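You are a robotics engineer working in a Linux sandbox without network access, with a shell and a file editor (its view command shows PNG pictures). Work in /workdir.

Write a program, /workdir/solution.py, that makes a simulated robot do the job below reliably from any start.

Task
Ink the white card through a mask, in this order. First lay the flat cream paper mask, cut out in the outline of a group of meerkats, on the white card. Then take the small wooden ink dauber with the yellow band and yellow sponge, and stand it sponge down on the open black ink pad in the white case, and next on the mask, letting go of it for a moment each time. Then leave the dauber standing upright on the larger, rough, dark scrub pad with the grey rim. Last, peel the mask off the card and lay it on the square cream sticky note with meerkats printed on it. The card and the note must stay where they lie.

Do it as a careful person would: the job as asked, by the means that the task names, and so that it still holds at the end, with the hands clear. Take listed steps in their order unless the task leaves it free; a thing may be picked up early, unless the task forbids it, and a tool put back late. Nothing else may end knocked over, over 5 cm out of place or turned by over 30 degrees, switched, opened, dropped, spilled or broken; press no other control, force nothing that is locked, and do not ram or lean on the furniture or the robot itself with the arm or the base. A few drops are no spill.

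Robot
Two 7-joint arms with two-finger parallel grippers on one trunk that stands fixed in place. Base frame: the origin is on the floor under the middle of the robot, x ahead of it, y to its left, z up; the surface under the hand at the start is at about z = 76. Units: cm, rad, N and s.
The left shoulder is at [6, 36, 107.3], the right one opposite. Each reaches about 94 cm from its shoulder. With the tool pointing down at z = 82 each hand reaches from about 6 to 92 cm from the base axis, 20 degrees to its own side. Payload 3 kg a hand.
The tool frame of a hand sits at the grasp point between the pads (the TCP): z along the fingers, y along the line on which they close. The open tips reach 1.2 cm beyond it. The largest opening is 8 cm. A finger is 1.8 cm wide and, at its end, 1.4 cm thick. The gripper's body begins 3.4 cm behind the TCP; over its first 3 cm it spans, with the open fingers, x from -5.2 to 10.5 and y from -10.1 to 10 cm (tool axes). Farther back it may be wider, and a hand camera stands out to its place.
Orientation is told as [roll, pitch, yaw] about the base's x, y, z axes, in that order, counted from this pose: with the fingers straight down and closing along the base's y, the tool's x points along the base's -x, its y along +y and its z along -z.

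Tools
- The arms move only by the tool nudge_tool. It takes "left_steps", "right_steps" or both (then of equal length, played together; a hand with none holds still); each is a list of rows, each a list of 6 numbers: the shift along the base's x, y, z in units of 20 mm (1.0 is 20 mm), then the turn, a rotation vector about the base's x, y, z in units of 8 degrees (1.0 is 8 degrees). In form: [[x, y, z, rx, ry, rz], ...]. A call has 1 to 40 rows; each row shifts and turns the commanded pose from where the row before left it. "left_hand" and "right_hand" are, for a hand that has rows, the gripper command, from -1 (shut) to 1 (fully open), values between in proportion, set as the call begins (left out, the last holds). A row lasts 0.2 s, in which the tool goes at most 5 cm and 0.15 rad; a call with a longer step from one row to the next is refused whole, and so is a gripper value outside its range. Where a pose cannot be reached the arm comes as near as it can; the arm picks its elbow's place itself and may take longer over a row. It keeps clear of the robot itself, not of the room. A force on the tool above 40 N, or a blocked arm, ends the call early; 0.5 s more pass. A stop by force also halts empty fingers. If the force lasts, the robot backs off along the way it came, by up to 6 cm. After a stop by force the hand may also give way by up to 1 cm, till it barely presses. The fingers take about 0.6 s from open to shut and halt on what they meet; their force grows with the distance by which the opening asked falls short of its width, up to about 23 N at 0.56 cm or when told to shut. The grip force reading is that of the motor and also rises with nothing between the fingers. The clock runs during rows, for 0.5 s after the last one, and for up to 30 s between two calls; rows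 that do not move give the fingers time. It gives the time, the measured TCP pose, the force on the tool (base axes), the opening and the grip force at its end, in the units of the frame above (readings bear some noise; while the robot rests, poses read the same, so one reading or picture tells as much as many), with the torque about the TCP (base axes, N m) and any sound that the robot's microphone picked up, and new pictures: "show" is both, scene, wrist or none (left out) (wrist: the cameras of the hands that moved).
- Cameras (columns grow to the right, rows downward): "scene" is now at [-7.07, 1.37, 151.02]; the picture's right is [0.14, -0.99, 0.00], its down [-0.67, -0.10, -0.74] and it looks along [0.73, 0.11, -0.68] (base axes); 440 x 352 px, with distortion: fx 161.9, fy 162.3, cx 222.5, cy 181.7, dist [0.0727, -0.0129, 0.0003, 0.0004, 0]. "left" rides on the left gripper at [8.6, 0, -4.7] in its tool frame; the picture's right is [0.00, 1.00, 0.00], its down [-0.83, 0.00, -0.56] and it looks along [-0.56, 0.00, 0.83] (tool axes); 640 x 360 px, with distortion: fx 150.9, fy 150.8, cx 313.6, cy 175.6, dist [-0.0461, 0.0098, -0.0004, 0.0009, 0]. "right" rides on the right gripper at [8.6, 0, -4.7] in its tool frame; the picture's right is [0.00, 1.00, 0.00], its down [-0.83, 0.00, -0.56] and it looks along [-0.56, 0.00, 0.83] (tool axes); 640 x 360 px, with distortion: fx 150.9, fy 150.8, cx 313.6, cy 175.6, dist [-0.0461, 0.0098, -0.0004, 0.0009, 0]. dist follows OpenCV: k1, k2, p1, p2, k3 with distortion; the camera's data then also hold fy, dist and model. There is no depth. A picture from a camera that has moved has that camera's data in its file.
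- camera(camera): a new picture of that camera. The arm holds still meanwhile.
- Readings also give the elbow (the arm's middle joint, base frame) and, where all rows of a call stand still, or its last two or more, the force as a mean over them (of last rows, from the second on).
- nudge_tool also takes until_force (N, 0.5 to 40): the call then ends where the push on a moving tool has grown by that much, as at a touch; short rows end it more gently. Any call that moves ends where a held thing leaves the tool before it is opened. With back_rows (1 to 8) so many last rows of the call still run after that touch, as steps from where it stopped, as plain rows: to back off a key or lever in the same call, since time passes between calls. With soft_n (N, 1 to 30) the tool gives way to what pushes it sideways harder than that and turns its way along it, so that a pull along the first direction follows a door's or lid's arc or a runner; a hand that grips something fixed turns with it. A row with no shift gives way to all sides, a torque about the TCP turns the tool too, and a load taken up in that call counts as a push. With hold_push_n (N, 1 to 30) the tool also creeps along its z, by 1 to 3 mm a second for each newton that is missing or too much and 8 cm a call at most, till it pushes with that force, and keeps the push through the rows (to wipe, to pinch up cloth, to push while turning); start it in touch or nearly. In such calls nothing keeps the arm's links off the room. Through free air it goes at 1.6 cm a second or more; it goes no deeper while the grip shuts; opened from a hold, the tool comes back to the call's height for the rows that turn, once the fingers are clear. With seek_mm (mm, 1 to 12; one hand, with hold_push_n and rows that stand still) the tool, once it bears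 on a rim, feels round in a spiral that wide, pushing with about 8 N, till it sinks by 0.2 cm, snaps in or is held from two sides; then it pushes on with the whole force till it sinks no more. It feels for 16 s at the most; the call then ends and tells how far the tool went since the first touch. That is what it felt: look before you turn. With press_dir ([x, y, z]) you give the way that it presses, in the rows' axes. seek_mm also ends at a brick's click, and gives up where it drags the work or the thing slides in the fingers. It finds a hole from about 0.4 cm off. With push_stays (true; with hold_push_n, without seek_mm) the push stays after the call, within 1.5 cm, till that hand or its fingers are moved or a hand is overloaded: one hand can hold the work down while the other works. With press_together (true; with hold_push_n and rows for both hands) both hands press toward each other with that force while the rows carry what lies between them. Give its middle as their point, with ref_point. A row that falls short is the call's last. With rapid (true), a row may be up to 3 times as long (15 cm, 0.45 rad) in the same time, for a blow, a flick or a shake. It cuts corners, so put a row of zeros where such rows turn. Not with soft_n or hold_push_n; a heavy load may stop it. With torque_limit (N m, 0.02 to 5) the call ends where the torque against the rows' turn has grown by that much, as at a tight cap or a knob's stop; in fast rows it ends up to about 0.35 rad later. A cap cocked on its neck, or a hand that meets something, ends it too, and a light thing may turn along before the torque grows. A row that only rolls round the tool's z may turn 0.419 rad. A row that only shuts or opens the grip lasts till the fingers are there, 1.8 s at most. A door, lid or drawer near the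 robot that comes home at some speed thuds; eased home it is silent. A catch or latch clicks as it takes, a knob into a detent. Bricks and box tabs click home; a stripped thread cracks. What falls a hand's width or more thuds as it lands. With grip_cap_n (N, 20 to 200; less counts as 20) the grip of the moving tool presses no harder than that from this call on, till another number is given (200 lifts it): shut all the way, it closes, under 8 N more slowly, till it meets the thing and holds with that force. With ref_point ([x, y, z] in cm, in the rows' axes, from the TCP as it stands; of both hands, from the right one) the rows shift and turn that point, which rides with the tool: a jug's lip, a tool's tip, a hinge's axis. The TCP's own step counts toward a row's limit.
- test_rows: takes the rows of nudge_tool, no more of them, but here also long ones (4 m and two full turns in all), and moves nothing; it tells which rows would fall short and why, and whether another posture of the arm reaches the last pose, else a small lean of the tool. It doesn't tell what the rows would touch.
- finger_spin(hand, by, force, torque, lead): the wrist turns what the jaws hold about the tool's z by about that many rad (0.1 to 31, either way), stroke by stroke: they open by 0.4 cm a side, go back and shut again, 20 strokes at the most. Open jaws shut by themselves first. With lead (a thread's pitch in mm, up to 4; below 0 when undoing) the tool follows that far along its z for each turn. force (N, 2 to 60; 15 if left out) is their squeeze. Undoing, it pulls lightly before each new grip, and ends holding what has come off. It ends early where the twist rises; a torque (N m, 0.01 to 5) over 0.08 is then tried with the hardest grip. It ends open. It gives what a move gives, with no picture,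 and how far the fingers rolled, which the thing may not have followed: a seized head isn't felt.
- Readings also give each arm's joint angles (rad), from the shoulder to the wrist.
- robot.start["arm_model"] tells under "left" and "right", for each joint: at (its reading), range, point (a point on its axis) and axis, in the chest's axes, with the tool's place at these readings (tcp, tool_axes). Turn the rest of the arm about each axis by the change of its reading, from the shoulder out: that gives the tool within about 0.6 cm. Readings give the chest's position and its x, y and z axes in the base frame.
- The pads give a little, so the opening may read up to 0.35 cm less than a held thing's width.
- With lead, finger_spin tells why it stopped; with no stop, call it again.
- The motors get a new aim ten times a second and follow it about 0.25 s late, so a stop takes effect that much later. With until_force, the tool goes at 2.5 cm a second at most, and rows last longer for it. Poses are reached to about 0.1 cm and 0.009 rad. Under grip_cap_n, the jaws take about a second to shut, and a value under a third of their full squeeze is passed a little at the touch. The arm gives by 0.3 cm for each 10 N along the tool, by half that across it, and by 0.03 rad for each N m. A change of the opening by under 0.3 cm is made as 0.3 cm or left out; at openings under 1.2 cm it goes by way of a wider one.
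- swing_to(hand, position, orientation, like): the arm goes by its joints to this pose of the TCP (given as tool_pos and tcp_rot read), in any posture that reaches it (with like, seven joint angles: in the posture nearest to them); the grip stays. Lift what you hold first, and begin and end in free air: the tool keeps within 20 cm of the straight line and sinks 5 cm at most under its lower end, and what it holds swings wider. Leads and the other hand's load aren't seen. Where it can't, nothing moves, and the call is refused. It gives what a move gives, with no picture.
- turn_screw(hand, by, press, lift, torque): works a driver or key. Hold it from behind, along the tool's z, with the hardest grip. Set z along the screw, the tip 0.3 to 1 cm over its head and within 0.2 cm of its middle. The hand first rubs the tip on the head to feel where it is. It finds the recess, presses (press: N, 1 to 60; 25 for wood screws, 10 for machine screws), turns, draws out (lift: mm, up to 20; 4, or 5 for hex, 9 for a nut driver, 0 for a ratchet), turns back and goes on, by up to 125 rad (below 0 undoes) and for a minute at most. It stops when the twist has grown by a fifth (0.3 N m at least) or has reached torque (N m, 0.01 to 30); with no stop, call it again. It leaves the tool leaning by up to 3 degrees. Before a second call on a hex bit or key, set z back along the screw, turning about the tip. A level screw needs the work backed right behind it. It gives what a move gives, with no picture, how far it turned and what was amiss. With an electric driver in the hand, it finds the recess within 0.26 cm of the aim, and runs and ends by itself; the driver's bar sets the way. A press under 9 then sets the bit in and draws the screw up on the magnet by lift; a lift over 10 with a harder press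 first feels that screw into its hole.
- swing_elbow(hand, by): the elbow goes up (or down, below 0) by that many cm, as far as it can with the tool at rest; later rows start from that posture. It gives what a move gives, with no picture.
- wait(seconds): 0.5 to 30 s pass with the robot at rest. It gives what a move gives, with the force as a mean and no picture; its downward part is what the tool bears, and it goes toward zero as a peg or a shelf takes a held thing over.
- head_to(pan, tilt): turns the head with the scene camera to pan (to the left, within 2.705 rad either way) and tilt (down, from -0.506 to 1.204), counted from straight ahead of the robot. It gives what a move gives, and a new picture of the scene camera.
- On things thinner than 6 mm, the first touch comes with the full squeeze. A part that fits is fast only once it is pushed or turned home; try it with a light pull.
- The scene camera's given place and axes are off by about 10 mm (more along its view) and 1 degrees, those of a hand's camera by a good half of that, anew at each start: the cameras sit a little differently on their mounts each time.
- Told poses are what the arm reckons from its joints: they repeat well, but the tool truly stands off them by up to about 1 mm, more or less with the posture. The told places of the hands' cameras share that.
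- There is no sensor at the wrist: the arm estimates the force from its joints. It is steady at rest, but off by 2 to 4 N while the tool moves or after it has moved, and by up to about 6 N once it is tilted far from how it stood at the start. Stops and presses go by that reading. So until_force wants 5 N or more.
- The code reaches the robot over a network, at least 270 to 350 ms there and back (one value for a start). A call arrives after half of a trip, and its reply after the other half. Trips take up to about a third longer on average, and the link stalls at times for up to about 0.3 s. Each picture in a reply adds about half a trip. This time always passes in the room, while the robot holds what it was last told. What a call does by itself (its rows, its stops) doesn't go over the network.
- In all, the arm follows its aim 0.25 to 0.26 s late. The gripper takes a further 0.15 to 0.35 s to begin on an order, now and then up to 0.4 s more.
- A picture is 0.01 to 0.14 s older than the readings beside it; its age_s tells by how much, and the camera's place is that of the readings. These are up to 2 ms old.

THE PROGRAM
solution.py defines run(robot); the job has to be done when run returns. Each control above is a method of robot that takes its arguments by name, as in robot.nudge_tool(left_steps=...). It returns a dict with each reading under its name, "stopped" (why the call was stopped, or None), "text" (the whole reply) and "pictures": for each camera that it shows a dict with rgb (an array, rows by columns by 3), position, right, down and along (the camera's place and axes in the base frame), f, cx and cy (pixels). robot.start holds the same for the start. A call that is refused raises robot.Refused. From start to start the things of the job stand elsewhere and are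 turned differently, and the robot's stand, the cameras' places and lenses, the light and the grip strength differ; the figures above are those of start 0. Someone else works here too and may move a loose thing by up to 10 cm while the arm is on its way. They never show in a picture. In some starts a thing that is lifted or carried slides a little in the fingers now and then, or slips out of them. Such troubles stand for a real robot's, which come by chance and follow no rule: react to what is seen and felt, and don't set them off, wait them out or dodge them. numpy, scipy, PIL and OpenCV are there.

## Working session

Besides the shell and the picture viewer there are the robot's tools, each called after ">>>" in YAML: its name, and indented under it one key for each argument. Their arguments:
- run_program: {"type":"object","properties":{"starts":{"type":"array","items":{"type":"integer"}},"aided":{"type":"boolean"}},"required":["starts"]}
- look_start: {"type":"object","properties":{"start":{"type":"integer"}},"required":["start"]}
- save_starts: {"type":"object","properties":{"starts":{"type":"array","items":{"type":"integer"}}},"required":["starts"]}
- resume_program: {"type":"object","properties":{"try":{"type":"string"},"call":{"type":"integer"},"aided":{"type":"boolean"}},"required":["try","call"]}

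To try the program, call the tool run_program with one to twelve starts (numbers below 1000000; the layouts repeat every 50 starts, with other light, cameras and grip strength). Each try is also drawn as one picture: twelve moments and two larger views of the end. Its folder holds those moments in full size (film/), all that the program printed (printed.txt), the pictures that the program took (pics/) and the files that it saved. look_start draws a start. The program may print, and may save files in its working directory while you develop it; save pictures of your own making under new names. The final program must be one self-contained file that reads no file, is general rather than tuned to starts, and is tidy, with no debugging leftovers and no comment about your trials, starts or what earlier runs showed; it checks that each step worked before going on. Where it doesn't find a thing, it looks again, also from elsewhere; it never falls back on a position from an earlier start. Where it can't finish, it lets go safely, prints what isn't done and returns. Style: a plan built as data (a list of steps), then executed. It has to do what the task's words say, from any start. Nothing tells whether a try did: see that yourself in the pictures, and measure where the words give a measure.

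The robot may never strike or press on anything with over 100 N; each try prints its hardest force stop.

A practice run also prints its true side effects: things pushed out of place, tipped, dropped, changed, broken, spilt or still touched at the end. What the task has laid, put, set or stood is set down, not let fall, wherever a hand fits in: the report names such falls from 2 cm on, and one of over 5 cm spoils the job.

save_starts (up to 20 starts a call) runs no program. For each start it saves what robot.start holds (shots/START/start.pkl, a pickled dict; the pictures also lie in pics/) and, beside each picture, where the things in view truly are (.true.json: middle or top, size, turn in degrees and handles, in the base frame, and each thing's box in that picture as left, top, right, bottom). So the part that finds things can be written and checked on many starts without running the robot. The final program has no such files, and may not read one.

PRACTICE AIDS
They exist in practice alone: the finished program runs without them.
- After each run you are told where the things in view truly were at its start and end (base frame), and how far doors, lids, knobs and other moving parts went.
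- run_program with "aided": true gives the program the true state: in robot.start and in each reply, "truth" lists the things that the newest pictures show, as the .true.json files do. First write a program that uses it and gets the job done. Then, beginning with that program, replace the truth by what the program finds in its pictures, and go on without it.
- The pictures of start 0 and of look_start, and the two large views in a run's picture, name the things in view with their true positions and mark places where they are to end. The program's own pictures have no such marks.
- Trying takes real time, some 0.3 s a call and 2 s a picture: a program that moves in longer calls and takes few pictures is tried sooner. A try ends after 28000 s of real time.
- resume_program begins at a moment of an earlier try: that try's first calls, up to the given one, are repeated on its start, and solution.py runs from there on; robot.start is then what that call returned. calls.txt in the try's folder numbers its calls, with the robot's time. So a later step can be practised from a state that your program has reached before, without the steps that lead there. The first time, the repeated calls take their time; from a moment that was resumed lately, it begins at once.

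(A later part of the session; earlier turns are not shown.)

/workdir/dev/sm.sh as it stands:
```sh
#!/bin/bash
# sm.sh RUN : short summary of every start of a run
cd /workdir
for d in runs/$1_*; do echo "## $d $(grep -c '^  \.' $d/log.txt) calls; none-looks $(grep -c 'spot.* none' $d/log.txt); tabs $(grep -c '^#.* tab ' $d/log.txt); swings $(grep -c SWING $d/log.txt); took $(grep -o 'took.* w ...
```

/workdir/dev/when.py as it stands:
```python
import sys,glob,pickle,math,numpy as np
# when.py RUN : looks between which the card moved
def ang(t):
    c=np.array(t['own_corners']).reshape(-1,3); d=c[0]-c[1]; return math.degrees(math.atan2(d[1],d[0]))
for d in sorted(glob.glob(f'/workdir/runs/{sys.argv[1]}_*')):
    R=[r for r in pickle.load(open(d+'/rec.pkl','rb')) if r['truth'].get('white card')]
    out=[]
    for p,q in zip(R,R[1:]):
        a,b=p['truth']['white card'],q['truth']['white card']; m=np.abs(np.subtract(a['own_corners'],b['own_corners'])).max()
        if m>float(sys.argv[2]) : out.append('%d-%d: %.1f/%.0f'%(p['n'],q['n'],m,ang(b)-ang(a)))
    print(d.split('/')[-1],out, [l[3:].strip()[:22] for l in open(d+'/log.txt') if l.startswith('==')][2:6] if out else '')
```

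>>> run_program:
  starts: [121,122,123,124,125,126,127,128]
  aided: true

```text
start 121: the program ran to its end; ended at 553 s after 282 calls; force stops 0; side effects: none; picture: runs/099_start121/film.png
truly, at the start (base frame, cm): flat meerkat mask middle [46.4, 5.0, 76.0], its own corners [[45.0, 8.4, 76.0], [45.0, 1.6, 76.0], [48.9, 3.8, 76.0], [49.1, 4.9, 76.0]], 100% lying open; white stamped card middle [60.9, 10.5, 76.3], its own corners [[55.8, 16.9, 76.3], [55.8, 4.2, 76.3], [66.0, 4.2, 76.3], [66.0, 16.9, 76.3]], 100% lying open; yellow ink dauber middle [34.8, -1.4, 78.5], turned 15.0 degrees; black ink pad middle [74.3, -11.2, 77.7], turned -84.0 degrees; stamp scrub pad middle [39.5, 40.0, 76.7], turned -17.0 degrees; stamped sticky note middle [58.8, -4.3, 76.5], its own corners [[55.0, -0.5, 76.3], [55.0, -8.1, 76.3], [62.6, -8.1, 76.8], [62.5, -0.5, 76.8]], 100% lying open; cream card middle [56.5, -41.0, 76.0], its own corners [[52.5, -36.0, 76.0], [53.1, -46.4, 76.0], [60.5, -46.1, 76.0], [59.9, -35.6, 76.0]], 100% lying open; ink pad lid middle [74.3, -11.2, 76.7], turned -84.0 degrees; blue cap middle [76.0, 48.0, 77.6], turned -90.0 degrees; blue ink cube middle [76.0, 48.0, 76.8], turned -90.0 degrees; lid of the red ink pad middle [69.7, -40.0, 77.7], turned to -0.0 degrees (shut 0.0, open 170.0); meerkat stamp middle [74.1, 14.4, 78.3], turned -87.0 degrees; red ink pad middle [70.0, -40.0, 76.7], turned -90.0 degrees; red cap middle [74.0, 55.0, 77.6], turned -90.0 degrees; grid paper pad middle [66.7, 2.9, 76.1], turned -90.0 degrees; large acrylic block middle [74.8, 13.9, 77.1], turned -86.0 degrees
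truly, at the end (base frame, cm): flat meerkat mask middle [58.2, -4.6, 76.5], its own corners [[56.5, -1.4, 76.3], [57.2, -8.1, 76.3], [59.6, -5.7, 77.3], [59.5, -4.6, 77.4]], 100% lying open; white stamped card middle [60.7, 11.1, 76.3], its own corners [[56.2, 17.8, 76.3], [55.1, 5.2, 76.3], [65.3, 4.3, 76.3], [66.3, 16.9, 76.3]], 100% lying open; yellow ink dauber middle [39.7, 40.1, 79.9], turned 9.0 degrees; black ink pad middle [74.4, -11.2, 77.7], turned -84.0 degrees; stamp scrub pad middle [39.5, 40.0, 76.7], turned -17.0 degrees; stamped sticky note middle [58.8, -4.3, 76.3], its own corners [[55.0, -0.5, 76.3], [55.1, -8.1, 76.3], [62.6, -8.1, 76.3], [62.6, -0.5, 76.3]], 100% lying open; cream card middle [56.5, -41.0, 76.0], its own corners [[52.5, -36.0, 76.0], [53.1, -46.4, 76.0], [60.5, -46.1, 76.0], [59.9, -35.6, 76.0]], 100% lying open; blue card middle [56.0, -55.0, 76.0], its own corners [[52.7, -49.5, 76.0], [51.9, -60.0, 76.0], [59.3, -60.5, 76.0], [60.0, -50.0, 76.0]], 100% lying open; lid of the red ink pad middle [69.7, -40.0, 77.7], turned to -0.0 degrees (shut 0.0, open 170.0); red ink pad middle [70.0, -40.0, 76.7], turned -90.0 degrees; lid of the blue ink pad middle [69.7, -55.0, 77.7], turned to -0.0 degrees (shut 0.0, open 170.0); blue ink pad middle [70.0, -55.0, 76.7], turned -90.0 degrees; blue cap middle [76.0, 48.0, 77.6], turned -90.0 degrees; pink card middle [56.5, -69.5, 76.0], its own corners [[52.6, -64.4, 76.0], [53.0, -74.9, 76.0], [60.4, -74.6, 76.0], [60.0, -64.1, 76.0]], 100% lying open; blue ink cube middle [76.0, 48.0, 76.8], turned -90.0 degrees; red cap middle [74.0, 55.0, 77.6], turned -90.0 degrees
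truly, parts that move: lid of the red ink pad turns from 0 (shut) to 170 (open) degrees: -0 at the start, -0 to -0 on the way, -0 at the end; lid of the blue ink pad turns from 0 (shut) to 170 (open) degrees: -0 at the start, -0 to -0 on the way, -0 at the end

start 122: the program ran to its end; ended at 527 s after 256 calls; force stops 0; side effects: none; picture: runs/099_start122/film.png
truly, at the start (base frame, cm): flat meerkat mask middle [41.4, -5.0, 76.0], its own corners [[40.0, -1.6, 76.0], [40.0, -8.4, 76.0], [43.9, -6.2, 76.0], [44.1, -5.1, 76.0]], 100% lying open; white stamped card middle [55.9, 0.6, 76.3], its own corners [[50.8, 6.9, 76.3], [50.8, -5.8, 76.3], [61.0, -5.8, 76.3], [61.0, 6.9, 76.3]], 100% lying open; yellow ink dauber middle [39.0, -39.5, 78.5], turned 119.0 degrees; black ink pad middle [69.3, -21.2, 77.7], turned -84.0 degrees; stamp scrub pad middle [33.6, 15.5, 76.7], turned 69.0 degrees; stamped sticky note middle [53.8, -14.3, 76.5], its own corners [[50.0, -10.5, 76.3], [50.0, -18.1, 76.3], [57.6, -18.0, 76.8], [57.5, -10.4, 76.8]], 100% lying open; meerkat stamp middle [69.1, 4.4, 78.3], turned -87.0 degrees; grid paper pad middle [61.7, -7.1, 76.1], turned -90.0 degrees; cream card middle [51.5, -51.0, 76.0], its own corners [[47.5, -46.0, 76.0], [48.1, -56.4, 76.0], [55.5, -56.0, 76.0], [54.9, -45.6, 76.0]], 100% lying open; large acrylic block middle [69.8, 3.9, 77.1], turned -86.0 degrees; lid of the red ink pad middle [64.7, -50.0, 77.7], turned to -0.0 degrees (shut 0.0, open 170.0); red ink pad middle [65.0, -50.0, 76.7], turned -90.0 degrees; ink pad lid middle [69.3, -21.2, 76.7], turned -84.0 degrees; blue card middle [51.0, -65.0, 76.0], its own corners [[47.7, -59.5, 76.0], [46.9, -70.0, 76.0], [54.3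, -70.5, 76.0], [55.1, -60.0, 76.0]], 100% lying open; lid of the blue ink pad middle [64.7, -65.0, 77.7], turned to -0.0 degrees (shut 0.0, open 170.0); blue ink pad middle [65.0, -65.0, 76.7], turned -90.0 degrees
truly, at the end (base frame, cm): flat meerkat mask middle [53.3, -14.4, 76.5], its own corners [[51.9, -11.1, 76.3], [52.1, -17.8, 76.3], [54.7, -15.6, 77.4], [54.6, -14.5, 77.3]], 100% lying open; white stamped card middle [56.0, 0.5, 76.3], its own corners [[50.8, 6.8, 76.3], [51.0, -5.9, 76.3], [61.2, -5.8, 76.3], [61.0, 6.9, 76.3]], 100% lying open; yellow ink dauber middle [33.6, 15.6, 79.9], turned 117.0 degrees; black ink pad middle [69.4, -21.1, 77.7], turned -84.0 degrees; stamp scrub pad middle [33.6, 15.5, 76.7], turned 69.0 degrees; stamped sticky note middle [53.8, -14.3, 76.3], its own corners [[50.0, -10.5, 76.3], [50.1, -18.1, 76.3], [57.6, -18.0, 76.3], [57.6, -10.5, 76.3]], 100% lying open; cream card middle [51.5, -51.0, 76.0], its own corners [[47.5, -46.0, 76.0], [48.1, -56.4, 76.0], [55.5, -56.0, 76.0], [54.9, -45.6, 76.0]], 100% lying open; lid of the red ink pad middle [64.7, -50.0, 77.7], turned to -0.0 degrees (shut 0.0, open 170.0); red ink pad middle [65.0, -50.0, 76.7], turned -90.0 degrees; red cap middle [69.0, 45.0, 77.6], turned -90.0 degrees; red ink cube middle [69.0, 45.0, 76.8], turned -90.0 degrees; blue cap middle [71.0, 38.0, 77.6], turned -90.0 degrees; blue ink cube middle [71.0, 38.0, 76.8], turned -90.0 degrees; blue card middle [51.0, -65.0, 76.0], its own corners [[47.7, -59.5, 76.0], [46.9, -70.0, 76.0], [54.3, -70.5, 76.0], [55.1, -60.0, 76.0]], 100% lying open; ink pad lid middle [69.4, -21.2, 76.7], turned -84.0 degrees; stamping press middle [60.5, 65.0, 77.3], turned -90.0 degrees
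truly, parts that move: lid of the red ink pad turns from 0 (shut) to 170 (open) degrees: -0 at the start, -0 to -0 on the way, -0 at the end; lid of the blue ink pad turns from 0 (shut) to 170 (open) degrees: -0 at the start, -0 to -0 on the way, -0 at the end

start 123: the program ran to its end; ended at 1010 s after 507 calls; force stops 0; side effects: yellow dauber tipped; card was pushed out of place; picture: runs/099_start123/film.png
truly, at the start (base frame, cm): flat meerkat mask middle [46.4, -5.0, 76.0], its own corners [[45.0, -1.6, 76.0], [45.0, -8.4, 76.0], [48.9, -6.2, 76.0], [49.1, -5.1, 76.0]], 100% lying open; white stamped card middle [60.9, 0.5, 76.3], its own corners [[55.8, 6.9, 76.3], [55.8, -5.8, 76.3], [66.0, -5.8, 76.3], [66.0, 6.9, 76.3]], 100% lying open; yellow ink dauber middle [34.5, -18.1, 78.5], turned 111.0 degrees; black ink pad middle [74.3, -21.2, 77.7], turned -84.0 degrees; stamp scrub pad middle [55.5, 25.1, 76.7], turned 177.0 degrees; stamped sticky note middle [58.8, -14.3, 76.5], its own corners [[55.0, -10.5, 76.3], [55.0, -18.1, 76.3], [62.6, -18.1, 76.8], [62.5, -10.5, 76.8]], 100% lying open; ink pad lid middle [74.3, -21.2, 76.7], turned -84.0 degrees; cream card middle [56.5, -51.0, 76.0], its own corners [[52.5, -46.0, 76.0], [53.1, -56.4, 76.0], [60.5, -56.1, 76.0], [59.9, -45.6, 76.0]], 100% lying open; grid paper pad middle [66.7, -7.1, 76.1], turned -90.0 degrees; lid of the red ink pad middle [69.7, -50.0, 77.7], turned to -0.0 degrees (shut 0.0, open 170.0); red ink pad middle [70.0, -50.0, 76.7], turned -90.0 degrees; meerkat stamp middle [74.1, 4.4, 78.3], turned -87.0 degrees; large acrylic block middle [74.8, 3.9, 77.1], turned -86.0 degrees; blue cap middle [76.0, 38.0, 77.6], turned -90.0 degrees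; blue ink cube middle [76.0, 38.0, 76.8], turned -90.0 degrees
truly, at the end (base frame, cm): flat meerkat mask middle [58.8, -14.5, 76.5], its own corners [[57.4, -11.2, 76.3], [57.6, -17.9, 76.3], [60.0, -15.7, 77.6], [59.9, -14.6, 77.6]], 100% lying open; white stamped card middle [55.6, 19.1, 78.9], its own corners [[63.4, 20.7, 77.3], [52.8, 26.3, 81.5], [47.8, 17.6, 80.3], [58.4, 11.9, 76.3]], 100% lying open; black ink pad middle [74.5, -21.2, 77.7], turned -84.0 degrees; stamp scrub pad middle [55.5, 25.1, 76.7], turned 177.0 degrees; stamped sticky note middle [58.8, -14.3, 76.3], its own corners [[55.0, -10.5, 76.3], [55.1, -18.1, 76.3], [62.6, -18.1, 76.3], [62.5, -10.5, 76.3]], 100% lying open; cream card middle [56.5, -51.0, 76.0], its own corners [[52.5, -46.0, 76.0], [53.1, -56.4, 76.0], [60.5, -56.1, 76.0], [59.9, -45.6, 76.0]], 100% lying open; disc magnet middle [59.0, 58.6, 77.4], turned -90.0 degrees; lid of the red ink pad middle [69.7, -50.0, 77.7], turned to -0.0 degrees (shut 0.0, open 170.0); red ink pad middle [70.0, -50.0, 76.7], turned -90.0 degrees; blue card middle [56.0, -65.0, 76.0], its own corners [[52.7, -59.5, 76.0], [51.9, -70.0, 76.0], [59.3, -70.5, 76.0], [60.0, -60.0, 76.0]], 100% lying open; red cap middle [74.0, 45.0, 77.6], turned -90.0 degrees; red ink cube middle [74.0, 45.0, 76.8], turned -90.0 degrees; blue cap middle [76.0, 38.0, 77.6], turned -90.0 degrees; blue ink cube middle [76.0, 38.0, 76.8], turned -90.0 degrees; stamping press middle [65.5, 65.0, 77.3], turned -90.0 degrees; ink pad lid middle [74.4, -21.3, 76.7], turned -84.0 degrees
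truly, parts that move: lid of the red ink pad turns from 0 (shut) to 170 (open) degrees: -0 at the start, -0 to -0 on the way, -0 at the end; lid of the blue ink pad turns from 0 (shut) to 170 (open) degrees: -0 at the start, -0 to -0 on the way, -0 at the end; lid of the stamping press turns from 0 (shut) to 112 (open) degrees: 112 at the start, 112 to 112 on the way, 112 at the end; lever of the embossing press turns from -16 (shut) to 0 (open) degrees: -16 at the start, -16 to -16 on the way, -16 at the end
see that the dauber still stands: the scrub pad is not to be seen
see that the dauber still stands: the dauber is not to be seen
see that the dauber still stands: the dauber is not to be seen
see that the dauber still stands: the dauber is not to be seen
see that the dauber still stands: the dauber is not to be seen
Not done: see that the dauber still stands

start 124: the program ran to its end; ended at 508 s after 247 calls; force stops 0; side effects: none; picture: runs/099_start124/film.png
truly, at the start (base frame, cm): flat meerkat mask middle [41.4, 0.0, 76.0], its own corners [[40.0, 3.4, 76.0], [40.0, -3.4, 76.0], [43.9, -1.2, 76.0], [44.1, -0.1, 76.0]], 100% lying open; white stamped card middle [55.9, 5.6, 76.3], its own corners [[50.8, 11.9, 76.3], [50.8, -0.8, 76.3], [61.0, -0.8, 76.3], [61.0, 11.9, 76.3]], 100% lying open; yellow ink dauber middle [37.1, -15.6, 78.5], turned -92.0 degrees; black ink pad middle [69.3, -16.2, 77.7], turned -84.0 degrees; stamp scrub pad middle [40.3, 32.6, 76.7], turned -156.0 degrees; stamped sticky note middle [53.8, -9.3, 76.5], its own corners [[50.0, -5.5, 76.3], [50.0, -13.1, 76.3], [57.6, -13.0, 76.8], [57.5, -5.4, 76.8]], 100% lying open; ink pad lid middle [69.3, -16.2, 76.7], turned -84.0 degrees;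 blue cap middle [71.0, 43.0, 77.6], turned -90.0 degrees; lid of the red ink pad middle [64.7, -45.0, 77.7], turned to -0.0 degrees (shut 0.0, open 170.0); meerkat stamp middle [69.1, 9.4, 78.3], turned -87.0 degrees; blue ink cube middle [71.0, 43.0, 76.8], turned -90.0 degrees; red ink pad middle [65.0, -45.0, 76.7], turned -90.0 degrees; grid paper pad middle [61.7, -2.1, 76.1], turned -90.0 degrees; large acrylic block middle [69.8, 8.9, 77.1], turned -86.0 degrees; cream card middle [51.5, -46.0, 76.0], its own corners [[47.5, -41.0, 76.0], [48.1, -51.4, 76.0], [55.5, -51.0, 76.0], [54.9, -40.6, 76.0]], 100% lying open; red cap middle [69.0, 50.0, 77.6], turned -90.0 degrees
truly, at the end (base frame, cm): flat meerkat mask middle [53.5, -9.3, 76.5], its own corners [[52.1, -5.9, 76.3], [52.3, -12.7, 76.3], [54.7, -10.4, 77.5], [54.6, -9.3, 77.5]], 100% lying open; white stamped card middle [56.1, 5.6, 76.3], its own corners [[51.0, 12.0, 76.3], [51.0, -0.7, 76.3], [61.2, -0.7, 76.3], [61.1, 12.0, 76.3]], 100% lying open; yellow ink dauber middle [40.4, 32.7, 79.9], turned -94.0 degrees; black ink pad middle [69.4, -16.1, 77.7], turned -84.0 degrees; stamp scrub pad middle [40.3, 32.6, 76.7], turned -156.0 degrees; stamped sticky note middle [53.8, -9.3, 76.3], its own corners [[50.0, -5.5, 76.3], [50.1, -13.1, 76.3], [57.6, -13.0, 76.3], [57.6, -5.4, 76.3]], 100% lying open; cream card middle [51.5, -46.0, 76.0], its own corners [[47.5, -41.0, 76.0], [48.1, -51.4, 76.0], [55.5, -51.0, 76.0], [54.9, -40.6, 76.0]], 100% lying open; lid of the red ink pad middle [64.7, -45.0, 77.7], turned to -0.0 degrees (shut 0.0, open 170.0); red ink pad middle [65.0, -45.0, 76.7], turned -90.0 degrees; blue card middle [51.0, -60.0, 76.0], its own corners [[47.7, -54.5, 76.0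], [46.9, -65.0, 76.0], [54.3, -65.5, 76.0], [55.1, -55.0, 76.0]], 100% lying open; blue cap middle [71.0, 43.0, 77.6], turned -90.0 degrees; red cap middle [69.0, 50.0, 77.6], turned -90.0 degrees; blue ink cube middle [71.0, 43.0, 76.8], turned -90.0 degrees; red ink cube middle [69.0, 50.0, 76.8], turned -90.0 degrees; lid of the blue ink pad middle [64.7, -60.0, 77.7], turned to -0.0 degrees (shut 0.0, open 170.0); blue ink pad middle [65.0, -60.0, 76.7], turned -90.0 degrees
truly, parts that move: lid of the red ink pad turns from 0 (shut) to 170 (open) degrees: -0 at the start, -0 to -0 on the way, -0 at the end; lid of the blue ink pad turns from 0 (shut) to 170 (open) degrees: -0 at the start, -0 to -0 on the way, -0 at the end

start 125: the program ran to its end; ended at 564 s after 286 calls; force stops 1, the hardest at 40 N; side effects: none; picture: runs/099_start125/film.png
truly, at the start (base frame, cm): flat meerkat mask middle [41.4, 5.0, 76.0], its own corners [[40.0, 8.4, 76.0], [40.0, 1.6, 76.0], [43.9, 3.8, 76.0], [44.1, 4.9, 76.0]], 100% lying open; white stamped card middle [55.9, 10.5, 76.3], its own corners [[50.8, 16.9, 76.3], [50.8, 4.2, 76.3], [61.0, 4.2, 76.3], [61.0, 16.9, 76.3]], 100% lying open; yellow ink dauber middle [51.1, -24.9, 78.5], turned 2.0 degrees; black ink pad middle [69.3, -11.2, 77.7], turned -84.0 degrees; stamp scrub pad middle [24.6, 10.2, 76.7], turned -85.0 degrees; stamped sticky note middle [53.8, -4.3, 76.5], its own corners [[50.0, -0.5, 76.3], [50.0, -8.1, 76.3], [57.6, -8.1, 76.8], [57.5, -0.5, 76.8]], 100% lying open; meerkat stamp middle [69.1, 14.4, 78.3], turned -87.0 degrees; large acrylic block middle [69.8, 13.9, 77.1], turned -86.0 degrees; ink pad lid middle [69.3, -11.2, 76.7], turned -84.0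 degrees; grid paper pad middle [61.7, 2.9, 76.1], turned -90.0 degrees; cream card middle [51.5, -41.0, 76.0], its own corners [[47.5, -36.0, 76.0], [48.1, -46.4, 76.0], [55.5, -46.1, 76.0], [54.9, -35.6, 76.0]], 100% lying open; lid of the red ink pad middle [64.7, -40.0, 77.7], turned to -0.0 degrees (shut 0.0, open 170.0); red ink pad middle [65.0, -40.0, 76.7], turned -90.0 degrees; small acrylic block middle [87.0, 25.0, 76.8], turned -95.0 degrees; long acrylic block middle [88.0, 11.0, 76.8], turned -87.0 degrees; wooden sun stamp middle [82.5, -37.0, 77.2], turned -86.0 degrees
truly, at the end (base frame, cm): flat meerkat mask middle [53.3, -4.3, 76.5], its own corners [[51.9, -1.0, 76.3], [52.1, -7.7, 76.3], [54.4, -5.4, 77.5], [54.3, -4.3, 77.4]], 100% lying open; white stamped card middle [56.2, 10.2, 76.3], its own corners [[50.8, 16.3, 76.3], [51.5, 3.6, 76.3], [61.6, 4.2, 76.3], [60.9, 16.8, 76.3]], 100% lying open; yellow ink dauber middle [24.7, 10.3, 79.9], turned 21.0 degrees; black ink pad middle [69.3, -11.1, 77.7], turned -84.0 degrees; stamp scrub pad middle [24.6, 10.2, 76.7], turned -85.0 degrees; stamped sticky note middle [53.8, -4.3, 76.3], its own corners [[50.0, -0.5, 76.3], [50.1, -8.1, 76.3], [57.6, -8.1, 76.3], [57.6, -0.5, 76.3]], 100% lying open; cream card middle [51.5, -41.0, 76.0], its own corners [[47.5, -36.0, 76.0], [48.1, -46.4, 76.0], [55.5, -46.1, 76.0], [54.9, -35.6, 76.0]], 100% lying open; blue card middle [51.0, -55.0, 76.0], its own corners [[47.7, -49.5, 76.0], [46.9, -60.0, 76.0], [54.3, -60.5, 76.0], [55.0, -50.0, 76.0]], 100% lying open; lid of the red ink pad middle [64.7, -40.0, 77.7], turned to -0.0 degrees (shut 0.0, open 170.0); red ink pad middle [65.0, -40.0, 76.7], turned -90.0 degrees; lid of the blue ink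 pad middle [64.7, -55.0, 77.7], turned to -0.0 degrees (shut 0.0, open 170.0); blue ink pad middle [65.0, -55.0, 76.7], turned -90.0 degrees; blue cap middle [71.0, 48.0, 77.6], turned -90.0 degrees; blue ink cube middle [71.0, 48.0, 76.8], turned -90.0 degrees; red cap middle [69.0, 55.0, 77.6], turned -90.0 degrees; red ink cube middle [69.0, 55.0, 76.8], turned -90.0 degrees
truly, parts that move: lid of the red ink pad turns from 0 (shut) to 170 (open) degrees: -0 at the start, -0 to -0 on the way, -0 at the end; lid of the blue ink pad turns from 0 (shut) to 170 (open) degrees: -0 at the start, -0 to -0 on the way, -0 at the end
lay the mask on the sticky note: the right hand was stopped in row 2 (left hand): the force on the tool passed its limit at 40 N (the readings are from after the stop); the commanded pose is now the measured one

start 126: the program ran to its end; ended at 832 s after 394 calls; force stops 0; side effects: none; picture: runs/099_start126/film.png
truly, at the start (base frame, cm): flat meerkat mask middle [41.4, -5.0, 76.0], its own corners [[40.0, -1.6, 76.0], [40.0, -8.4, 76.0], [43.9, -6.2, 76.0], [44.1, -5.1, 76.0]], 100% lying open; white stamped card middle [55.9, 0.5, 76.3], its own corners [[50.8, 6.9, 76.3], [50.8, -5.8, 76.3], [61.0, -5.8, 76.3], [61.0, 6.9, 76.3]], 100% lying open; yellow ink dauber middle [34.8, -32.3, 78.5], turned 0.0 degrees; black ink pad middle [69.3, -21.2, 77.7], turned -84.0 degrees; stamp scrub pad middle [33.1, 30.9, 76.7], turned 5.0 degrees; stamped sticky note middle [53.8, -14.3, 76.5], its own corners [[50.0, -10.5, 76.3], [50.0, -18.1, 76.3], [57.6, -18.1, 76.8], [57.5, -10.5, 76.8]], 100% lying open; meerkat stamp middle [69.1, 4.4, 78.3], turned -87.0 degrees; large acrylic block middle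 [69.8, 3.9, 77.1], turned -86.0 degrees; ink pad lid middle [69.3, -21.2, 76.7], turned -84.0 degrees; grid paper pad middle [61.7, -7.1, 76.1], turned -90.0 degrees; blue cap middle [71.0, 38.0, 77.6], turned -90.0 degrees; blue ink cube middle [71.0, 38.0, 76.8], turned -90.0 degrees; lid of the red ink pad middle [64.7, -50.0, 77.7], turned to -0.0 degrees (shut 0.0, open 170.0); cream card middle [51.5, -51.0, 76.0], its own corners [[47.5, -46.0, 76.0], [48.1, -56.4, 76.0], [55.5, -56.1, 76.0], [54.9, -45.6, 76.0]], 100% lying open; red ink pad middle [65.0, -50.0, 76.7], turned -90.0 degrees; small acrylic block middle [87.0, 15.0, 76.8], turned -95.0 degrees
truly, at the end (base frame, cm): flat meerkat mask middle [53.4, -14.4, 76.5], its own corners [[51.9, -11.0, 76.3], [52.2, -17.8, 76.3], [54.8, -15.5, 77.4], [54.7, -14.4, 77.3]], 100% lying open; white stamped card middle [56.0, 0.5, 76.3], its own corners [[50.8, 6.8, 76.3], [50.9, -5.9, 76.3], [61.1, -5.8, 76.3], [61.0, 6.9, 76.3]], 100% lying open; yellow ink dauber middle [32.5, 31.3, 79.9], turned 177.0 degrees; black ink pad middle [69.3, -21.1, 77.7], turned -84.0 degrees; stamp scrub pad middle [33.1, 30.9, 76.7], turned 5.0 degrees; stamped sticky note middle [53.8, -14.3, 76.3], its own corners [[50.0, -10.5, 76.3], [50.1, -18.1, 76.3], [57.6, -18.1, 76.3], [57.5, -10.5, 76.3]], 100% lying open; cream card middle [51.5, -51.0, 76.0], its own corners [[47.5, -46.0, 76.0], [48.1, -56.4, 76.0], [55.5, -56.1, 76.0], [54.9, -45.6, 76.0]], 100% lying open; lid of the red ink pad middle [64.7, -50.0, 77.7], turned to -0.0 degrees (shut 0.0, open 170.0); red ink pad middle [65.0, -50.0, 76.7], turned -90.0 degrees; red cap middle [69.0, 45.0, 77.6], turned -90.0 degrees; red ink cube middle [69.0, 45.0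, 76.8], turned -90.0 degrees; blue cap middle [71.0, 38.0, 77.6], turned -90.0 degrees; blue ink cube middle [71.0, 38.0, 76.8], turned -90.0 degrees; blue card middle [51.0, -65.0, 76.0], its own corners [[47.7, -59.5, 76.0], [46.9, -70.0, 76.0], [54.3, -70.5, 76.0], [55.0, -60.0, 76.0]], 100% lying open; ink pad lid middle [69.2, -21.2, 76.7], turned -84.0 degrees; stamping press middle [60.5, 65.0, 77.3], turned -90.0 degrees
truly, parts that move: lid of the red ink pad turns from 0 (shut) to 170 (open) degrees: -0 at the start, -0 to -0 on the way, -0 at the end; lid of the blue ink pad turns from 0 (shut) to 170 (open) degrees: -0 at the start, -0 to -0 on the way, -0 at the end
leave the dauber on the scrub pad: the dauber slipped out of the fingers
leave the dauber on the scrub pad: the dauber slipped out of the fingers
leave the dauber on the scrub pad: the dauber slipped out of the fingers

start 127: the program ran to its end; ended at 552 s after 279 calls; force stops 0; side effects: none; picture: runs/099_start127/film.png
truly, at the start (base frame, cm): flat meerkat mask middle [41.4, 0.0, 76.0], its own corners [[40.0, 3.4, 76.0], [40.0, -3.4, 76.0], [43.9, -1.2, 76.0], [44.1, -0.1, 76.0]], 100% lying open; white stamped card middle [55.9, 5.5, 76.3], its own corners [[50.8, 11.9, 76.3], [50.8, -0.8, 76.3], [61.0, -0.8, 76.3], [61.0, 11.9, 76.3]], 100% lying open; yellow ink dauber middle [43.1, -14.5, 78.5], turned 135.0 degrees; black ink pad middle [69.3, -16.2, 77.7], turned -84.0 degrees; stamp scrub pad middle [50.2, 33.1, 76.7], turned 116.0 degrees; stamped sticky note middle [53.8, -9.3, 76.5], its own corners [[50.0, -5.5, 76.3], [50.0, -13.1, 76.3], [57.6, -13.1, 76.8], [57.5, -5.5, 76.8]], 100% lying open; ink pad lid middle [69.3,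 -16.2, 76.7], turned -84.0 degrees; grid paper pad middle [61.7, -2.1, 76.1], turned -90.0 degrees; meerkat stamp middle [69.1, 9.4, 78.3], turned -87.0 degrees; large acrylic block middle [69.8, 8.9, 77.1], turned -86.0 degrees; blue cap middle [71.0, 43.0, 77.6], turned -90.0 degrees; blue ink cube middle [71.0, 43.0, 76.8], turned -90.0 degrees; red cap middle [69.0, 50.0, 77.6], turned -90.0 degrees; red ink cube middle [69.0, 50.0, 76.8], turned -90.0 degrees; lid of the red ink pad middle [64.7, -45.0, 77.7], turned to -0.0 degrees (shut 0.0, open 170.0); cream card middle [51.5, -46.0, 76.0], its own corners [[47.5, -41.0, 76.0], [48.1, -51.4, 76.0], [55.5, -51.1, 76.0], [54.9, -40.6, 76.0]], 100% lying open
truly, at the end (base frame, cm): flat meerkat mask middle [53.5, -9.3, 76.5], its own corners [[52.1, -5.9, 76.3], [52.4, -12.7, 76.3], [54.3, -10.3, 77.5], [54.4, -9.2, 77.4]], 100% lying open; white stamped card middle [56.1, 5.5, 76.3], its own corners [[51.0, 11.8, 76.3], [51.0, -0.9, 76.3], [61.2, -0.9, 76.3], [61.2, 11.8, 76.3]], 100% lying open; yellow ink dauber middle [50.3, 33.2, 79.9], turned 135.0 degrees; black ink pad middle [69.4, -16.2, 77.7], turned -84.0 degrees; stamp scrub pad middle [50.2, 33.1, 76.7], turned 116.0 degrees; stamped sticky note middle [53.8, -9.3, 76.3], its own corners [[50.0, -5.5, 76.3], [50.1, -13.1, 76.3], [57.6, -13.1, 76.3], [57.6, -5.5, 76.3]], 100% lying open; cream card middle [51.5, -46.0, 76.0], its own corners [[47.5, -41.0, 76.0], [48.1, -51.4, 76.0], [55.5, -51.1, 76.0], [54.9, -40.6, 76.0]], 100% lying open; lid of the red ink pad middle [64.7, -45.0, 77.7], turned to -0.0 degrees (shut 0.0, open 170.0); red ink pad middle [65.0, -45.0, 76.7], turned -90.0 degrees; blue card middle [51.0, -60.0, 76.0], its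 own corners [[47.7, -54.5, 76.0], [46.9, -65.0, 76.0], [54.3, -65.5, 76.0], [55.0, -55.0, 76.0]], 100% lying open; blue cap middle [71.0, 43.0, 77.6], turned -90.0 degrees; red cap middle [69.0, 50.0, 77.6], turned -90.0 degrees; blue ink cube middle [71.0, 43.0, 76.8], turned -90.0 degrees; red ink cube middle [69.0, 50.0, 76.8], turned -90.0 degrees; lid of the blue ink pad middle [64.7, -60.0, 77.7], turned to -0.0 degrees (shut 0.0, open 170.0); blue ink pad middle [65.0, -60.0, 76.7], turned -90.0 degrees
truly, parts that move: lid of the red ink pad turns from 0 (shut) to 170 (open) degrees: -0 at the start, -0 to -0 on the way, -0 at the end; lid of the blue ink pad turns from 0 (shut) to 170 (open) degrees: -0 at the start, -0 to -0 on the way, -0 at the end

start 128: the program ran to its end; ended at 535 s after 270 calls; force stops 0; side effects: none; picture: runs/099_start128/film.png
truly, at the start (base frame, cm): flat meerkat mask middle [41.4, 0.0, 76.0], its own corners [[40.0, 3.4, 76.0], [40.0, -3.4, 76.0], [43.9, -1.2, 76.0], [44.1, -0.1, 76.0]], 100% lying open; white stamped card middle [55.9, 5.6, 76.3], its own corners [[50.8, 11.9, 76.3], [50.8, -0.8, 76.3], [61.0, -0.8, 76.3], [61.0, 11.9, 76.3]], 100% lying open; yellow ink dauber middle [22.8, -10.9, 78.5], turned -124.0 degrees; black ink pad middle [69.3, -16.2, 77.7], turned -84.0 degrees; stamp scrub pad middle [38.1, 33.7, 76.7], turned -8.0 degrees; stamped sticky note middle [53.8, -9.3, 76.5], its own corners [[50.0, -5.5, 76.3], [50.0, -13.1, 76.3], [57.6, -13.0, 76.8], [57.5, -5.4, 76.8]], 100% lying open; meerkat stamp middle [69.1, 9.4, 78.3], turned -87.0 degrees; ink pad lid middle [69.3, -16.2, 76.7], turned -84.0 degrees; grid paper pad middle [61.7, -2.1, 76.1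], turned -90.0 degrees; large acrylic block middle [69.8, 8.9, 77.1], turned -86.0 degrees; blue cap middle [71.0, 43.0, 77.6], turned -90.0 degrees; cream card middle [51.5, -46.0, 76.0], its own corners [[47.5, -41.0, 76.0], [48.1, -51.4, 76.0], [55.5, -51.0, 76.0], [54.9, -40.6, 76.0]], 100% lying open; blue ink cube middle [71.0, 43.0, 76.8], turned -90.0 degrees; lid of the red ink pad middle [64.7, -45.0, 77.7], turned to -0.0 degrees (shut 0.0, open 170.0); red ink pad middle [65.0, -45.0, 76.7], turned -90.0 degrees; red cap middle [69.0, 50.0, 77.6], turned -90.0 degrees
truly, at the end (base frame, cm): flat meerkat mask middle [53.6, -9.3, 76.5], its own corners [[52.2, -5.9, 76.3], [52.3, -12.7, 76.3], [54.7, -10.4, 77.7], [54.7, -9.3, 77.7]], 100% lying open; white stamped card middle [56.1, 5.5, 76.3], its own corners [[51.0, 11.9, 76.3], [50.9, -0.8, 76.3], [61.1, -0.9, 76.3], [61.2, 11.8, 76.3]], 100% lying open; yellow ink dauber middle [38.1, 33.8, 79.9], turned -115.0 degrees; black ink pad middle [69.4, -16.1, 77.7], turned -84.0 degrees; stamp scrub pad middle [38.1, 33.7, 76.7], turned -8.0 degrees; stamped sticky note middle [53.8, -9.3, 76.3], its own corners [[50.0, -5.5, 76.3], [50.1, -13.1, 76.3], [57.6, -13.1, 76.3], [57.6, -5.5, 76.3]], 100% lying open; cream card middle [51.5, -46.0, 76.0], its own corners [[47.5, -41.0, 76.0], [48.1, -51.4, 76.0], [55.5, -51.0, 76.0], [54.9, -40.6, 76.0]], 100% lying open; lid of the red ink pad middle [64.7, -45.0, 77.7], turned to -0.0 degrees (shut 0.0, open 170.0); red ink pad middle [65.0, -45.0, 76.7], turned -90.0 degrees; blue card middle [51.0, -60.0, 76.0], its own corners [[47.7, -54.5, 76.0], [46.9, -65.0, 76.0], [54.3, -65.5, 76.0], [55.1, -55.0, 76.0]], 100% lying open; blue cap middle [71.0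, 43.0, 77.6], turned -90.0 degrees; red cap middle [69.0, 50.0, 77.6], turned -90.0 degrees; blue ink cube middle [71.0, 43.0, 76.8], turned -90.0 degrees; red ink cube middle [69.0, 50.0, 76.8], turned -90.0 degrees; lid of the blue ink pad middle [64.7, -60.0, 77.7], turned to -0.0 degrees (shut 0.0, open 170.0); blue ink pad middle [65.0, -60.0, 76.7], turned -90.0 degrees
truly, parts that move: lid of the red ink pad turns from 0 (shut) to 170 (open) degrees: -0 at the start, -0 to -0 on the way, -0 at the end; lid of the blue ink pad turns from 0 (shut) to 170 (open) degrees: -0 at the start, -0 to -0 on the way, -0 at the end
```

```bash
cd /workdir; dev/sm.sh 099; python3 dev/chk.py 099
```

```text
## runs/099_start121 282 calls; none-looks 2; tabs 1; swings 0; took w0.04 w0.11 ; blot 0.54
## runs/099_start122 256 calls; none-looks 5; tabs 1; swings 0; took w0.08 w0.11 ; blot 0.52
## runs/099_start123 507 calls; none-looks 94; tabs 2; swings 2; took w0.06 w0.13 ; blot 0.59
!! see that the dauber still stands: the scrub pad is not to be seen
!! see that the dauber still stands: the dauber is not to be seen
!! see that the dauber still stands: the dauber is not to be seen
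!! see that the dauber still stands: the dauber is not to be seen
!! see that the dauber still stands: the dauber is not to be seen
!! Not done: see that the dauber still stands
## runs/099_start124 247 calls; none-looks 3; tabs 1; swings 0; took w0.10 w0.08 ; blot 0.55
## runs/099_start125 286 calls; none-looks 5; tabs 1; swings 0; took w0.07 w0.12 ; blot 0.67
!! lay the mask on the sticky note: the right hand was stopped in row 2 (left hand): the force on the tool passed its limit at 40 N (the readings are 
  .224 t444 r4 [56.93,7.80,78.70] [-0.005,0.001,1.580] F[1,1,0] w1.35 g0 q[0.5,0.8,0.2,1.7,-0.2,0.7,-0.7] e[29,-20,124] STOP stopped in row 2 (left hand): the force on the tool passed its limit at 40 N (the readings are from after the stop)
## runs/099_start126 394 calls; none-looks 4; tabs 1; swings 15; took w0.06 w0.13 ; blot 0.70
!! leave the dauber on the scrub pad: the dauber slipped out of the fingers
!! leave the dauber on the scrub pad: the dauber slipped out of the fingers
!! leave the dauber on the scrub pad: the dauber slipped out of the fingers
## runs/099_start127 279 calls; none-looks 4; tabs 2; swings 0; took w0.11 w0.11 ; blot 0.66
## runs/099_start128 270 calls; none-looks 4; tabs 1; swings 0; took w0.06 w0.13 ; blot 0.83
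121 mask/card [-1.  -2.4] edge 0.5 | daub/mask [-0.2 -0.5] t0 | card 0.5/-5 note 0.1/1 | mask/note [-0.6 -0.3] edge 0.0 | scrub 0.2 t0 | side 3@242
122 mask/card [-0.5 -2.4] edge 0.6 | daub/mask [-0.2 -0.1] t0 | card 0.1/1 note 0.1/1 | mask/note [-0.5 -0.1] edge 0.3 | scrub 0.1 t0 | side 3@175
123 mask/card [-0.4 -2.6] edge 0.4 | daub/mask [-0.3 -0.2] t0 | card 19.3/-118 note 0.0/1 | mask/note [-0.  -0.2] edge 0.2 | scrub 5.5 t117 | side 15@494
124 mask/card [-1.  -2.5] edge 0.5 | daub/mask [-0.3 -0.2] t0 | card 0.2/0 note 0.1/1 | mask/note [-0.3 -0. ] edge 0.4 | scrub 0.1 t0 | side 4@209
125 mask/card [-0.8 -2.2] edge 0.7 | daub/mask [-0.4 -0.7] t0 | card 0.4/3 note 0.1/1 | mask/note [-0.5  0. ] edge 0.4 | scrub 0.1 t0 | side 4@282
126 mask/card [-0.8 -2.2] edge 0.9 | daub/mask [-0.2 -0.4] t0 | card 0.1/0 note 0.0/1 | mask/note [-0.4 -0.1] edge 0.3 | scrub 0.7 t0 | side 4@303
127 mask/card [-0.5 -2.5] edge 0.4 | daub/mask [-0.4 -0.3] t0 | card 0.2/0 note 0.1/1 | mask/note [-0.3  0. ] edge 0.4 | scrub 0.1 t0 | side 4@241
128 mask/card [-0.8 -2.5] edge 0.4 | daub/mask [0.1 0.2] t0 | card 0.2/-0 note 0.1/1 | mask/note [-0.2  0. ] edge 0.4 | scrub 0.1 t0 | side 4@194
```

```bash
cd /workdir; python3 dev/when.py 099 0.25; grep -n '^==' runs/099_start123/log.txt; awk '/^== .* sticky/{f=1} f' runs/099_start123/log.txt | sed -n '14,62p' | cut -c1-135
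```

```text
099_start121 ['236-246: 0.9/-5', '255-261: 0.3/-0'] ['98 stand the dauber on', '126 stand the dauber o', '174 leave the dauber o', '220 lay the mask on th']
099_start122 [] 
099_start123 ['273-282: 0.9/4', '291-297: 45.6/-76', '314-318: 17.0/-60', '318-320: 4.9/2', '320-322: 12.2/68', '322-324: 14.2/-63', '324-326: 5.9/-3', '326-328: 5.6/2', '328-330: 4.2/-3', '330-332: 3.1/1', '332-334: 6.3/-21', '334-336: 3.1/8', '336-338: 11.8/21'] ['120 stand the dauber o', '148 stand the dauber o', '196 leave the dauber o', '240 lay the mask on th']
099_start124 [] 
099_start125 ['221-232: 0.4/1'] ['78 stand the dauber on', '105 stand the dauber o', '153 leave the dauber o', '196 lay the mask on th']
099_start126 [] 
099_start127 [] 
099_start128 [] 
1:== 0 make room round the mask
61:== 48 lay the mask on the card
149:== 120 stand the dauber on the ink pad
186:== 148 stand the dauber on the mask
245:== 196 leave the dauber on the scrub pad
299:== 240 lay the mask on the sticky note
395:== 314 see that the dauber still stands
  .250 t484 r1 [62.08,-27.99,90.96] [0.004,0.000,1.569] F[-1,1,-1] w4.46 g0 q[0.3,0.3,-0.1,2.2,0.1,0.7,-1.5] e[22,-32,135]  
#250 spot sticky note none T[58.8,-14.3,76.5]
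  .251 t488 r7 [47.99,-3.98,91.02] [0.002,0.004,1.567] F[-1,-0,-1] w4.46 g0 q[0.6,0.2,0.1,2.3,-0.0,0.7,-0.9] e[17,-28,137]  
  .252 t489 r1 [47.99,-3.97,91.06] [-0.007,0.002,1.569] F[0,1,-1] w4.46 g0 q[0.6,0.2,0.1,2.3,-0.0,0.7,-0.9] e[17,-28,137]  
#252 spot sticky note none T[58.8,-14.3,76.5]
  .253 t491 r4 [48.05,-16.01,90.92] [0.002,-0.008,1.571] F[-2,1,-1] w4.46 g0 q[0.5,0.0,-0.0,2.5,0.0,0.6,-1.1] e[14,-32,139]  
  .254 t492 r1 [48.05,-15.98,90.90] [0.002,-0.005,1.569] F[-1,1,-1] w4.46 g0 q[0.5,0.0,-0.0,2.5,0.0,0.6,-1.1] e[14,-32,139]  
#254 spot sticky note none T[58.8,-14.3,76.5]
  .255 t496 r7 [47.90,9.97,90.97] [0.004,0.000,1.576] F[-2,-0,-0] w4.46 g0 q[0.7,0.4,0.1,1.9,-0.1,0.8,-0.7] e[20,-22,133]  
  .256 t497 r1 [47.90,9.93,90.97] [0.002,-0.004,1.576] F[-2,0,-1] w4.46 g0 q[0.7,0.4,0.1,1.9,-0.0,0.8,-0.7] e[20,-22,133]  
#256 spot sticky note none T[58.8,-14.3,76.5]
  .257 t501 r10 [48.04,-27.97,91.02] [-0.002,0.000,1.571] F[-0,2,-0] w4.46 g0 q[0.3,-0.1,-0.1,2.6,-0.0,0.6,-1.4] e[12,-35,139]  
  .258 t502 r1 [48.06,-27.94,91.01] [0.000,0.003,1.571] F[-0,1,-0] w4.46 g0 q[0.3,-0.1,-0.1,2.6,-0.0,0.6,-1.4] e[12,-35,139]  
#258 spot sticky note none T[58.8,-14.3,76.5]
  .259 t506 r9 [73.92,-3.95,91.03] [0.004,0.005,1.569] F[-2,-1,-1] w4.46 g0 q[0.5,0.8,-0.1,1.2,0.0,1.1,-1.2] e[32,-23,123]  
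  .260 t507 r1 [73.93,-3.99,91.01] [0.000,0.002,1.571] F[-3,0,-1] w4.46 g0 q[0.5,0.8,-0.1,1.3,0.0,1.1,-1.2] e[32,-23,123]  
#260 spot sticky note none T[58.8,-14.3,76.5]
  .261 t509 r4 [74.06,-15.94,90.92] [0.000,0.000,1.571] F[-1,0,0] w4.46 g0 q[0.3,0.7,-0.1,1.5,0.1,1.0,-1.3] e[31,-28,127]  
  .262 t510 r1 [74.03,-15.99,91.03] [0.000,0.002,1.571] F[-1,0,0] w4.46 g0 q[0.3,0.7,-0.1,1.5,0.1,1.0,-1.3] e[31,-28,127]  
#262 spot sticky note [58.73,-14.39,76.33] 3.0 s0.69 T[58.8,-14.3,76.5]
  .263 t514 r5 [58.73,-11.44,84.17] [-0.005,0.003,1.569] F[-1,0,-2] w4.46 g0 q[0.5,0.4,-0.1,2.1,0.0,0.6,-1.2] e[25,-26,132]  
  .264 t515 r2 [58.75,-11.32,83.79] [-0.002,-0.005,1.571] F[-1,0,-1] w4.46 g0 q[0.5,0.5,-0.1,2.1,0.1,0.6,-1.2] e[25,-26,132]  
  .265 t516 r1 [58.75,-11.31,83.80] [0.007,-0.007,1.571] F[-1,1,-1] w4.46 g0 q[0.5,0.5,-0.0,2.1,0.1,0.6,-1.2] e[25,-26,132]  
#265 spot sticky note [59.12,-14.37,76.33] 3.0 s0.50 T[58.8,-14.3,76.5]
  .266 t518 r2 [58.78,-11.30,84.21] [0.007,-0.007,1.571] F[-0,2,-2] w4.46 g0 q[0.5,0.5,-0.1,2.1,0.1,0.6,-1.2] e[25,-26,132]  
  .267 t520 r4 [60.84,3.56,84.21] [0.002,0.000,1.571] F[-1,0,0] w4.46 g0 q[0.7,0.7,-0.0,1.7,0.0,0.8,-1.0] e[27,-20,127]  
  .268 t522 r2 [60.93,3.63,83.81] [-0.008,0.002,1.571] F[-2,1,0] w4.46 g0 q[0.7,0.7,-0.0,1.7,0.0,0.8,-1.0] e[27,-20,127]  
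  .269 t523 r1 [60.94,3.62,83.83] [-0.008,0.002,1.571] F[-2,1,-0] w4.46 g0 q[0.7,0.7,-0.0,1.7,0.0,0.8,-1.0] e[27,-20,127]  
#269 spot white card [60.88,0.41,76.33] -1.0 s0.63 T[61.0,0.5,76.3][5
  .270 t525 r2 [60.86,3.63,84.24] [-0.008,0.002,1.571] F[-0,1,-3] w4.46 g0 q[0.7,0.7,-0.0,1.7,0.0,0.8,-1.0] e[27,-20,127]  
  .271 t526 r2 [60.65,0.97,84.15] [0.000,0.000,1.571] F[-2,2,-0] w4.46 g0 q[0.6,0.6,-0.0,1.8,0.0,0.7,-1.0] e[27,-21,128]  
  .272 t527 r2 [60.54,1.00,83.91] [0.000,0.000,1.571] F[-2,2,0] w4.46 g0 q[0.6,0.6,-0.0,1.8,0.0,0.7,-1.0] e[27,-21,128]  
  .273 t528 r1 [60.54,0.99,83.91] [0.000,0.000,1.571] F[-2,2,0] w4.46 g0 q[0.6,0.6,-0.0,1.8,0.0,0.7,-1.0] e[27,-21,128]  
#273 spot mask [60.57,-2.08,76.33] -1.5 s0.93 T[60.5,-2.0,76.4][
  .274 t531 r3 [57.61,-8.58,84.81] [0.000,-0.002,1.571] F[-1,0,-1] w4.46 g0 q[0.5,0.4,-0.0,2.1,0.0,0.6,-1.1] e[24,-26,132]  
  .275 t535 l14 [61.04,6.40,84.22] [-0.005,0.831,1.546] F[1,0,-1] w6.38 g0 q[-0.0,0.6,0.4,2.0,1.1,0.6,0.9] e[30,33,129]  
  .276 t536 l4 [61.01,6.45,78.81] [0.000,0.831,1.552] F[2,-1,-1] w6.38 g0 q[-0.0,0.7,0.5,2.0,1.1,0.6,0.8] e[33,34,126]  
  .277 t541 l33 [61.07,6.51,77.93] [0.000,0.831,1.552] F[1,1,3] w6.38 g0 q[-0.0,0.8,0.4,1.9,1.1,0.6,0.8] e[33,34,125] STOP stopped in r
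  .278 t544 l8 [61.11,6.48,77.92] [0.000,0.832,1.550] F[1,0,11] w6.38 g1 q[-0.0,0.8,0.4,1.9,1.1,0.6,0.8] e[33,34,125]  
  .279 t545 r2 [61.35,-2.59,84.17] [0.000,0.000,1.546] F[-2,-0,-2] w4.75 g0 q[0.6,0.6,-0.0,1.8,0.0,0.7,-1.0] e[27,-23,129]  
  .280 t547 r3 [61.33,-2.51,80.43] [0.000,0.000,1.546] F[-0,-1,0] w4.75 g0 q[0.6,0.7,-0.0,1.8,0.0,0.6,-1.0] e[28,-22,127]  
  .281 t548 r2 [61.27,-2.65,80.28] [0.000,0.000,1.538] F[-0,0,-0] w4.75 g0 q[0.6,0.7,-0.0,1.8,0.0,0.6,-1.0] e[28,-22,127]  
  .282 t549 r1 [61.27,-2.64,80.29] [0.000,0.000,1.538] F[-1,0,-0] w4.75 g0 q[0.6,0.7,-0.0,1.8,0.0,0.6,-1.0] e[28,-22,127]  
#282 hover [61.15,-2.26,76.33] 2.4 s0.92 reach 1.72 T[61.1,-2.3,76.4][59.6,1.0,76.4,60.0,-5.7,76.4,62.8,-3.5,77.0,62.7,-2.4,77.1]77.1
  .283 t551 r3 [62.78,-2.72,78.67] [0.004,0.002,1.616] F[-2,-0,-0] w1.36 g0 q[0.5,0.7,-0.0,1.8,0.0,0.6,-1.1] e[30,-22,125]  
  .284 t552 r4 [62.78,-2.75,78.68] [0.004,0.002,1.616] F[-2,-1,-0] w1.36 g0 q[0.5,0.7,-0.0,1.8,0.0,0.6,-1.1] e[29,-22,125]  
  .285 t554 r4 [62.83,-2.65,77.74] [-0.005,0.002,1.616] F[-1,1,0] w1.36 g0 q[0.5,0.8,-0.0,1.8,0.0,0.6,-1.1] e[30,-22,125]  
  .286 t556 r4 [62.80,-2.63,77.74] [-0.005,0.002,1.616] F[-1,0,1] w0.93 g0 q[0.5,0.8,-0.0,1.8,0.0,0.6,-1.1] e[30,-22,125]  
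  .287 t559 r4 [62.79,-2.67,77.79] [-0.007,0.002,1.616] F[-2,1,0] w1.02 g0 q[0.5,0.8,-0.0,1.8,0.0,0.6,-1.1] e[30,-22,125]  
```

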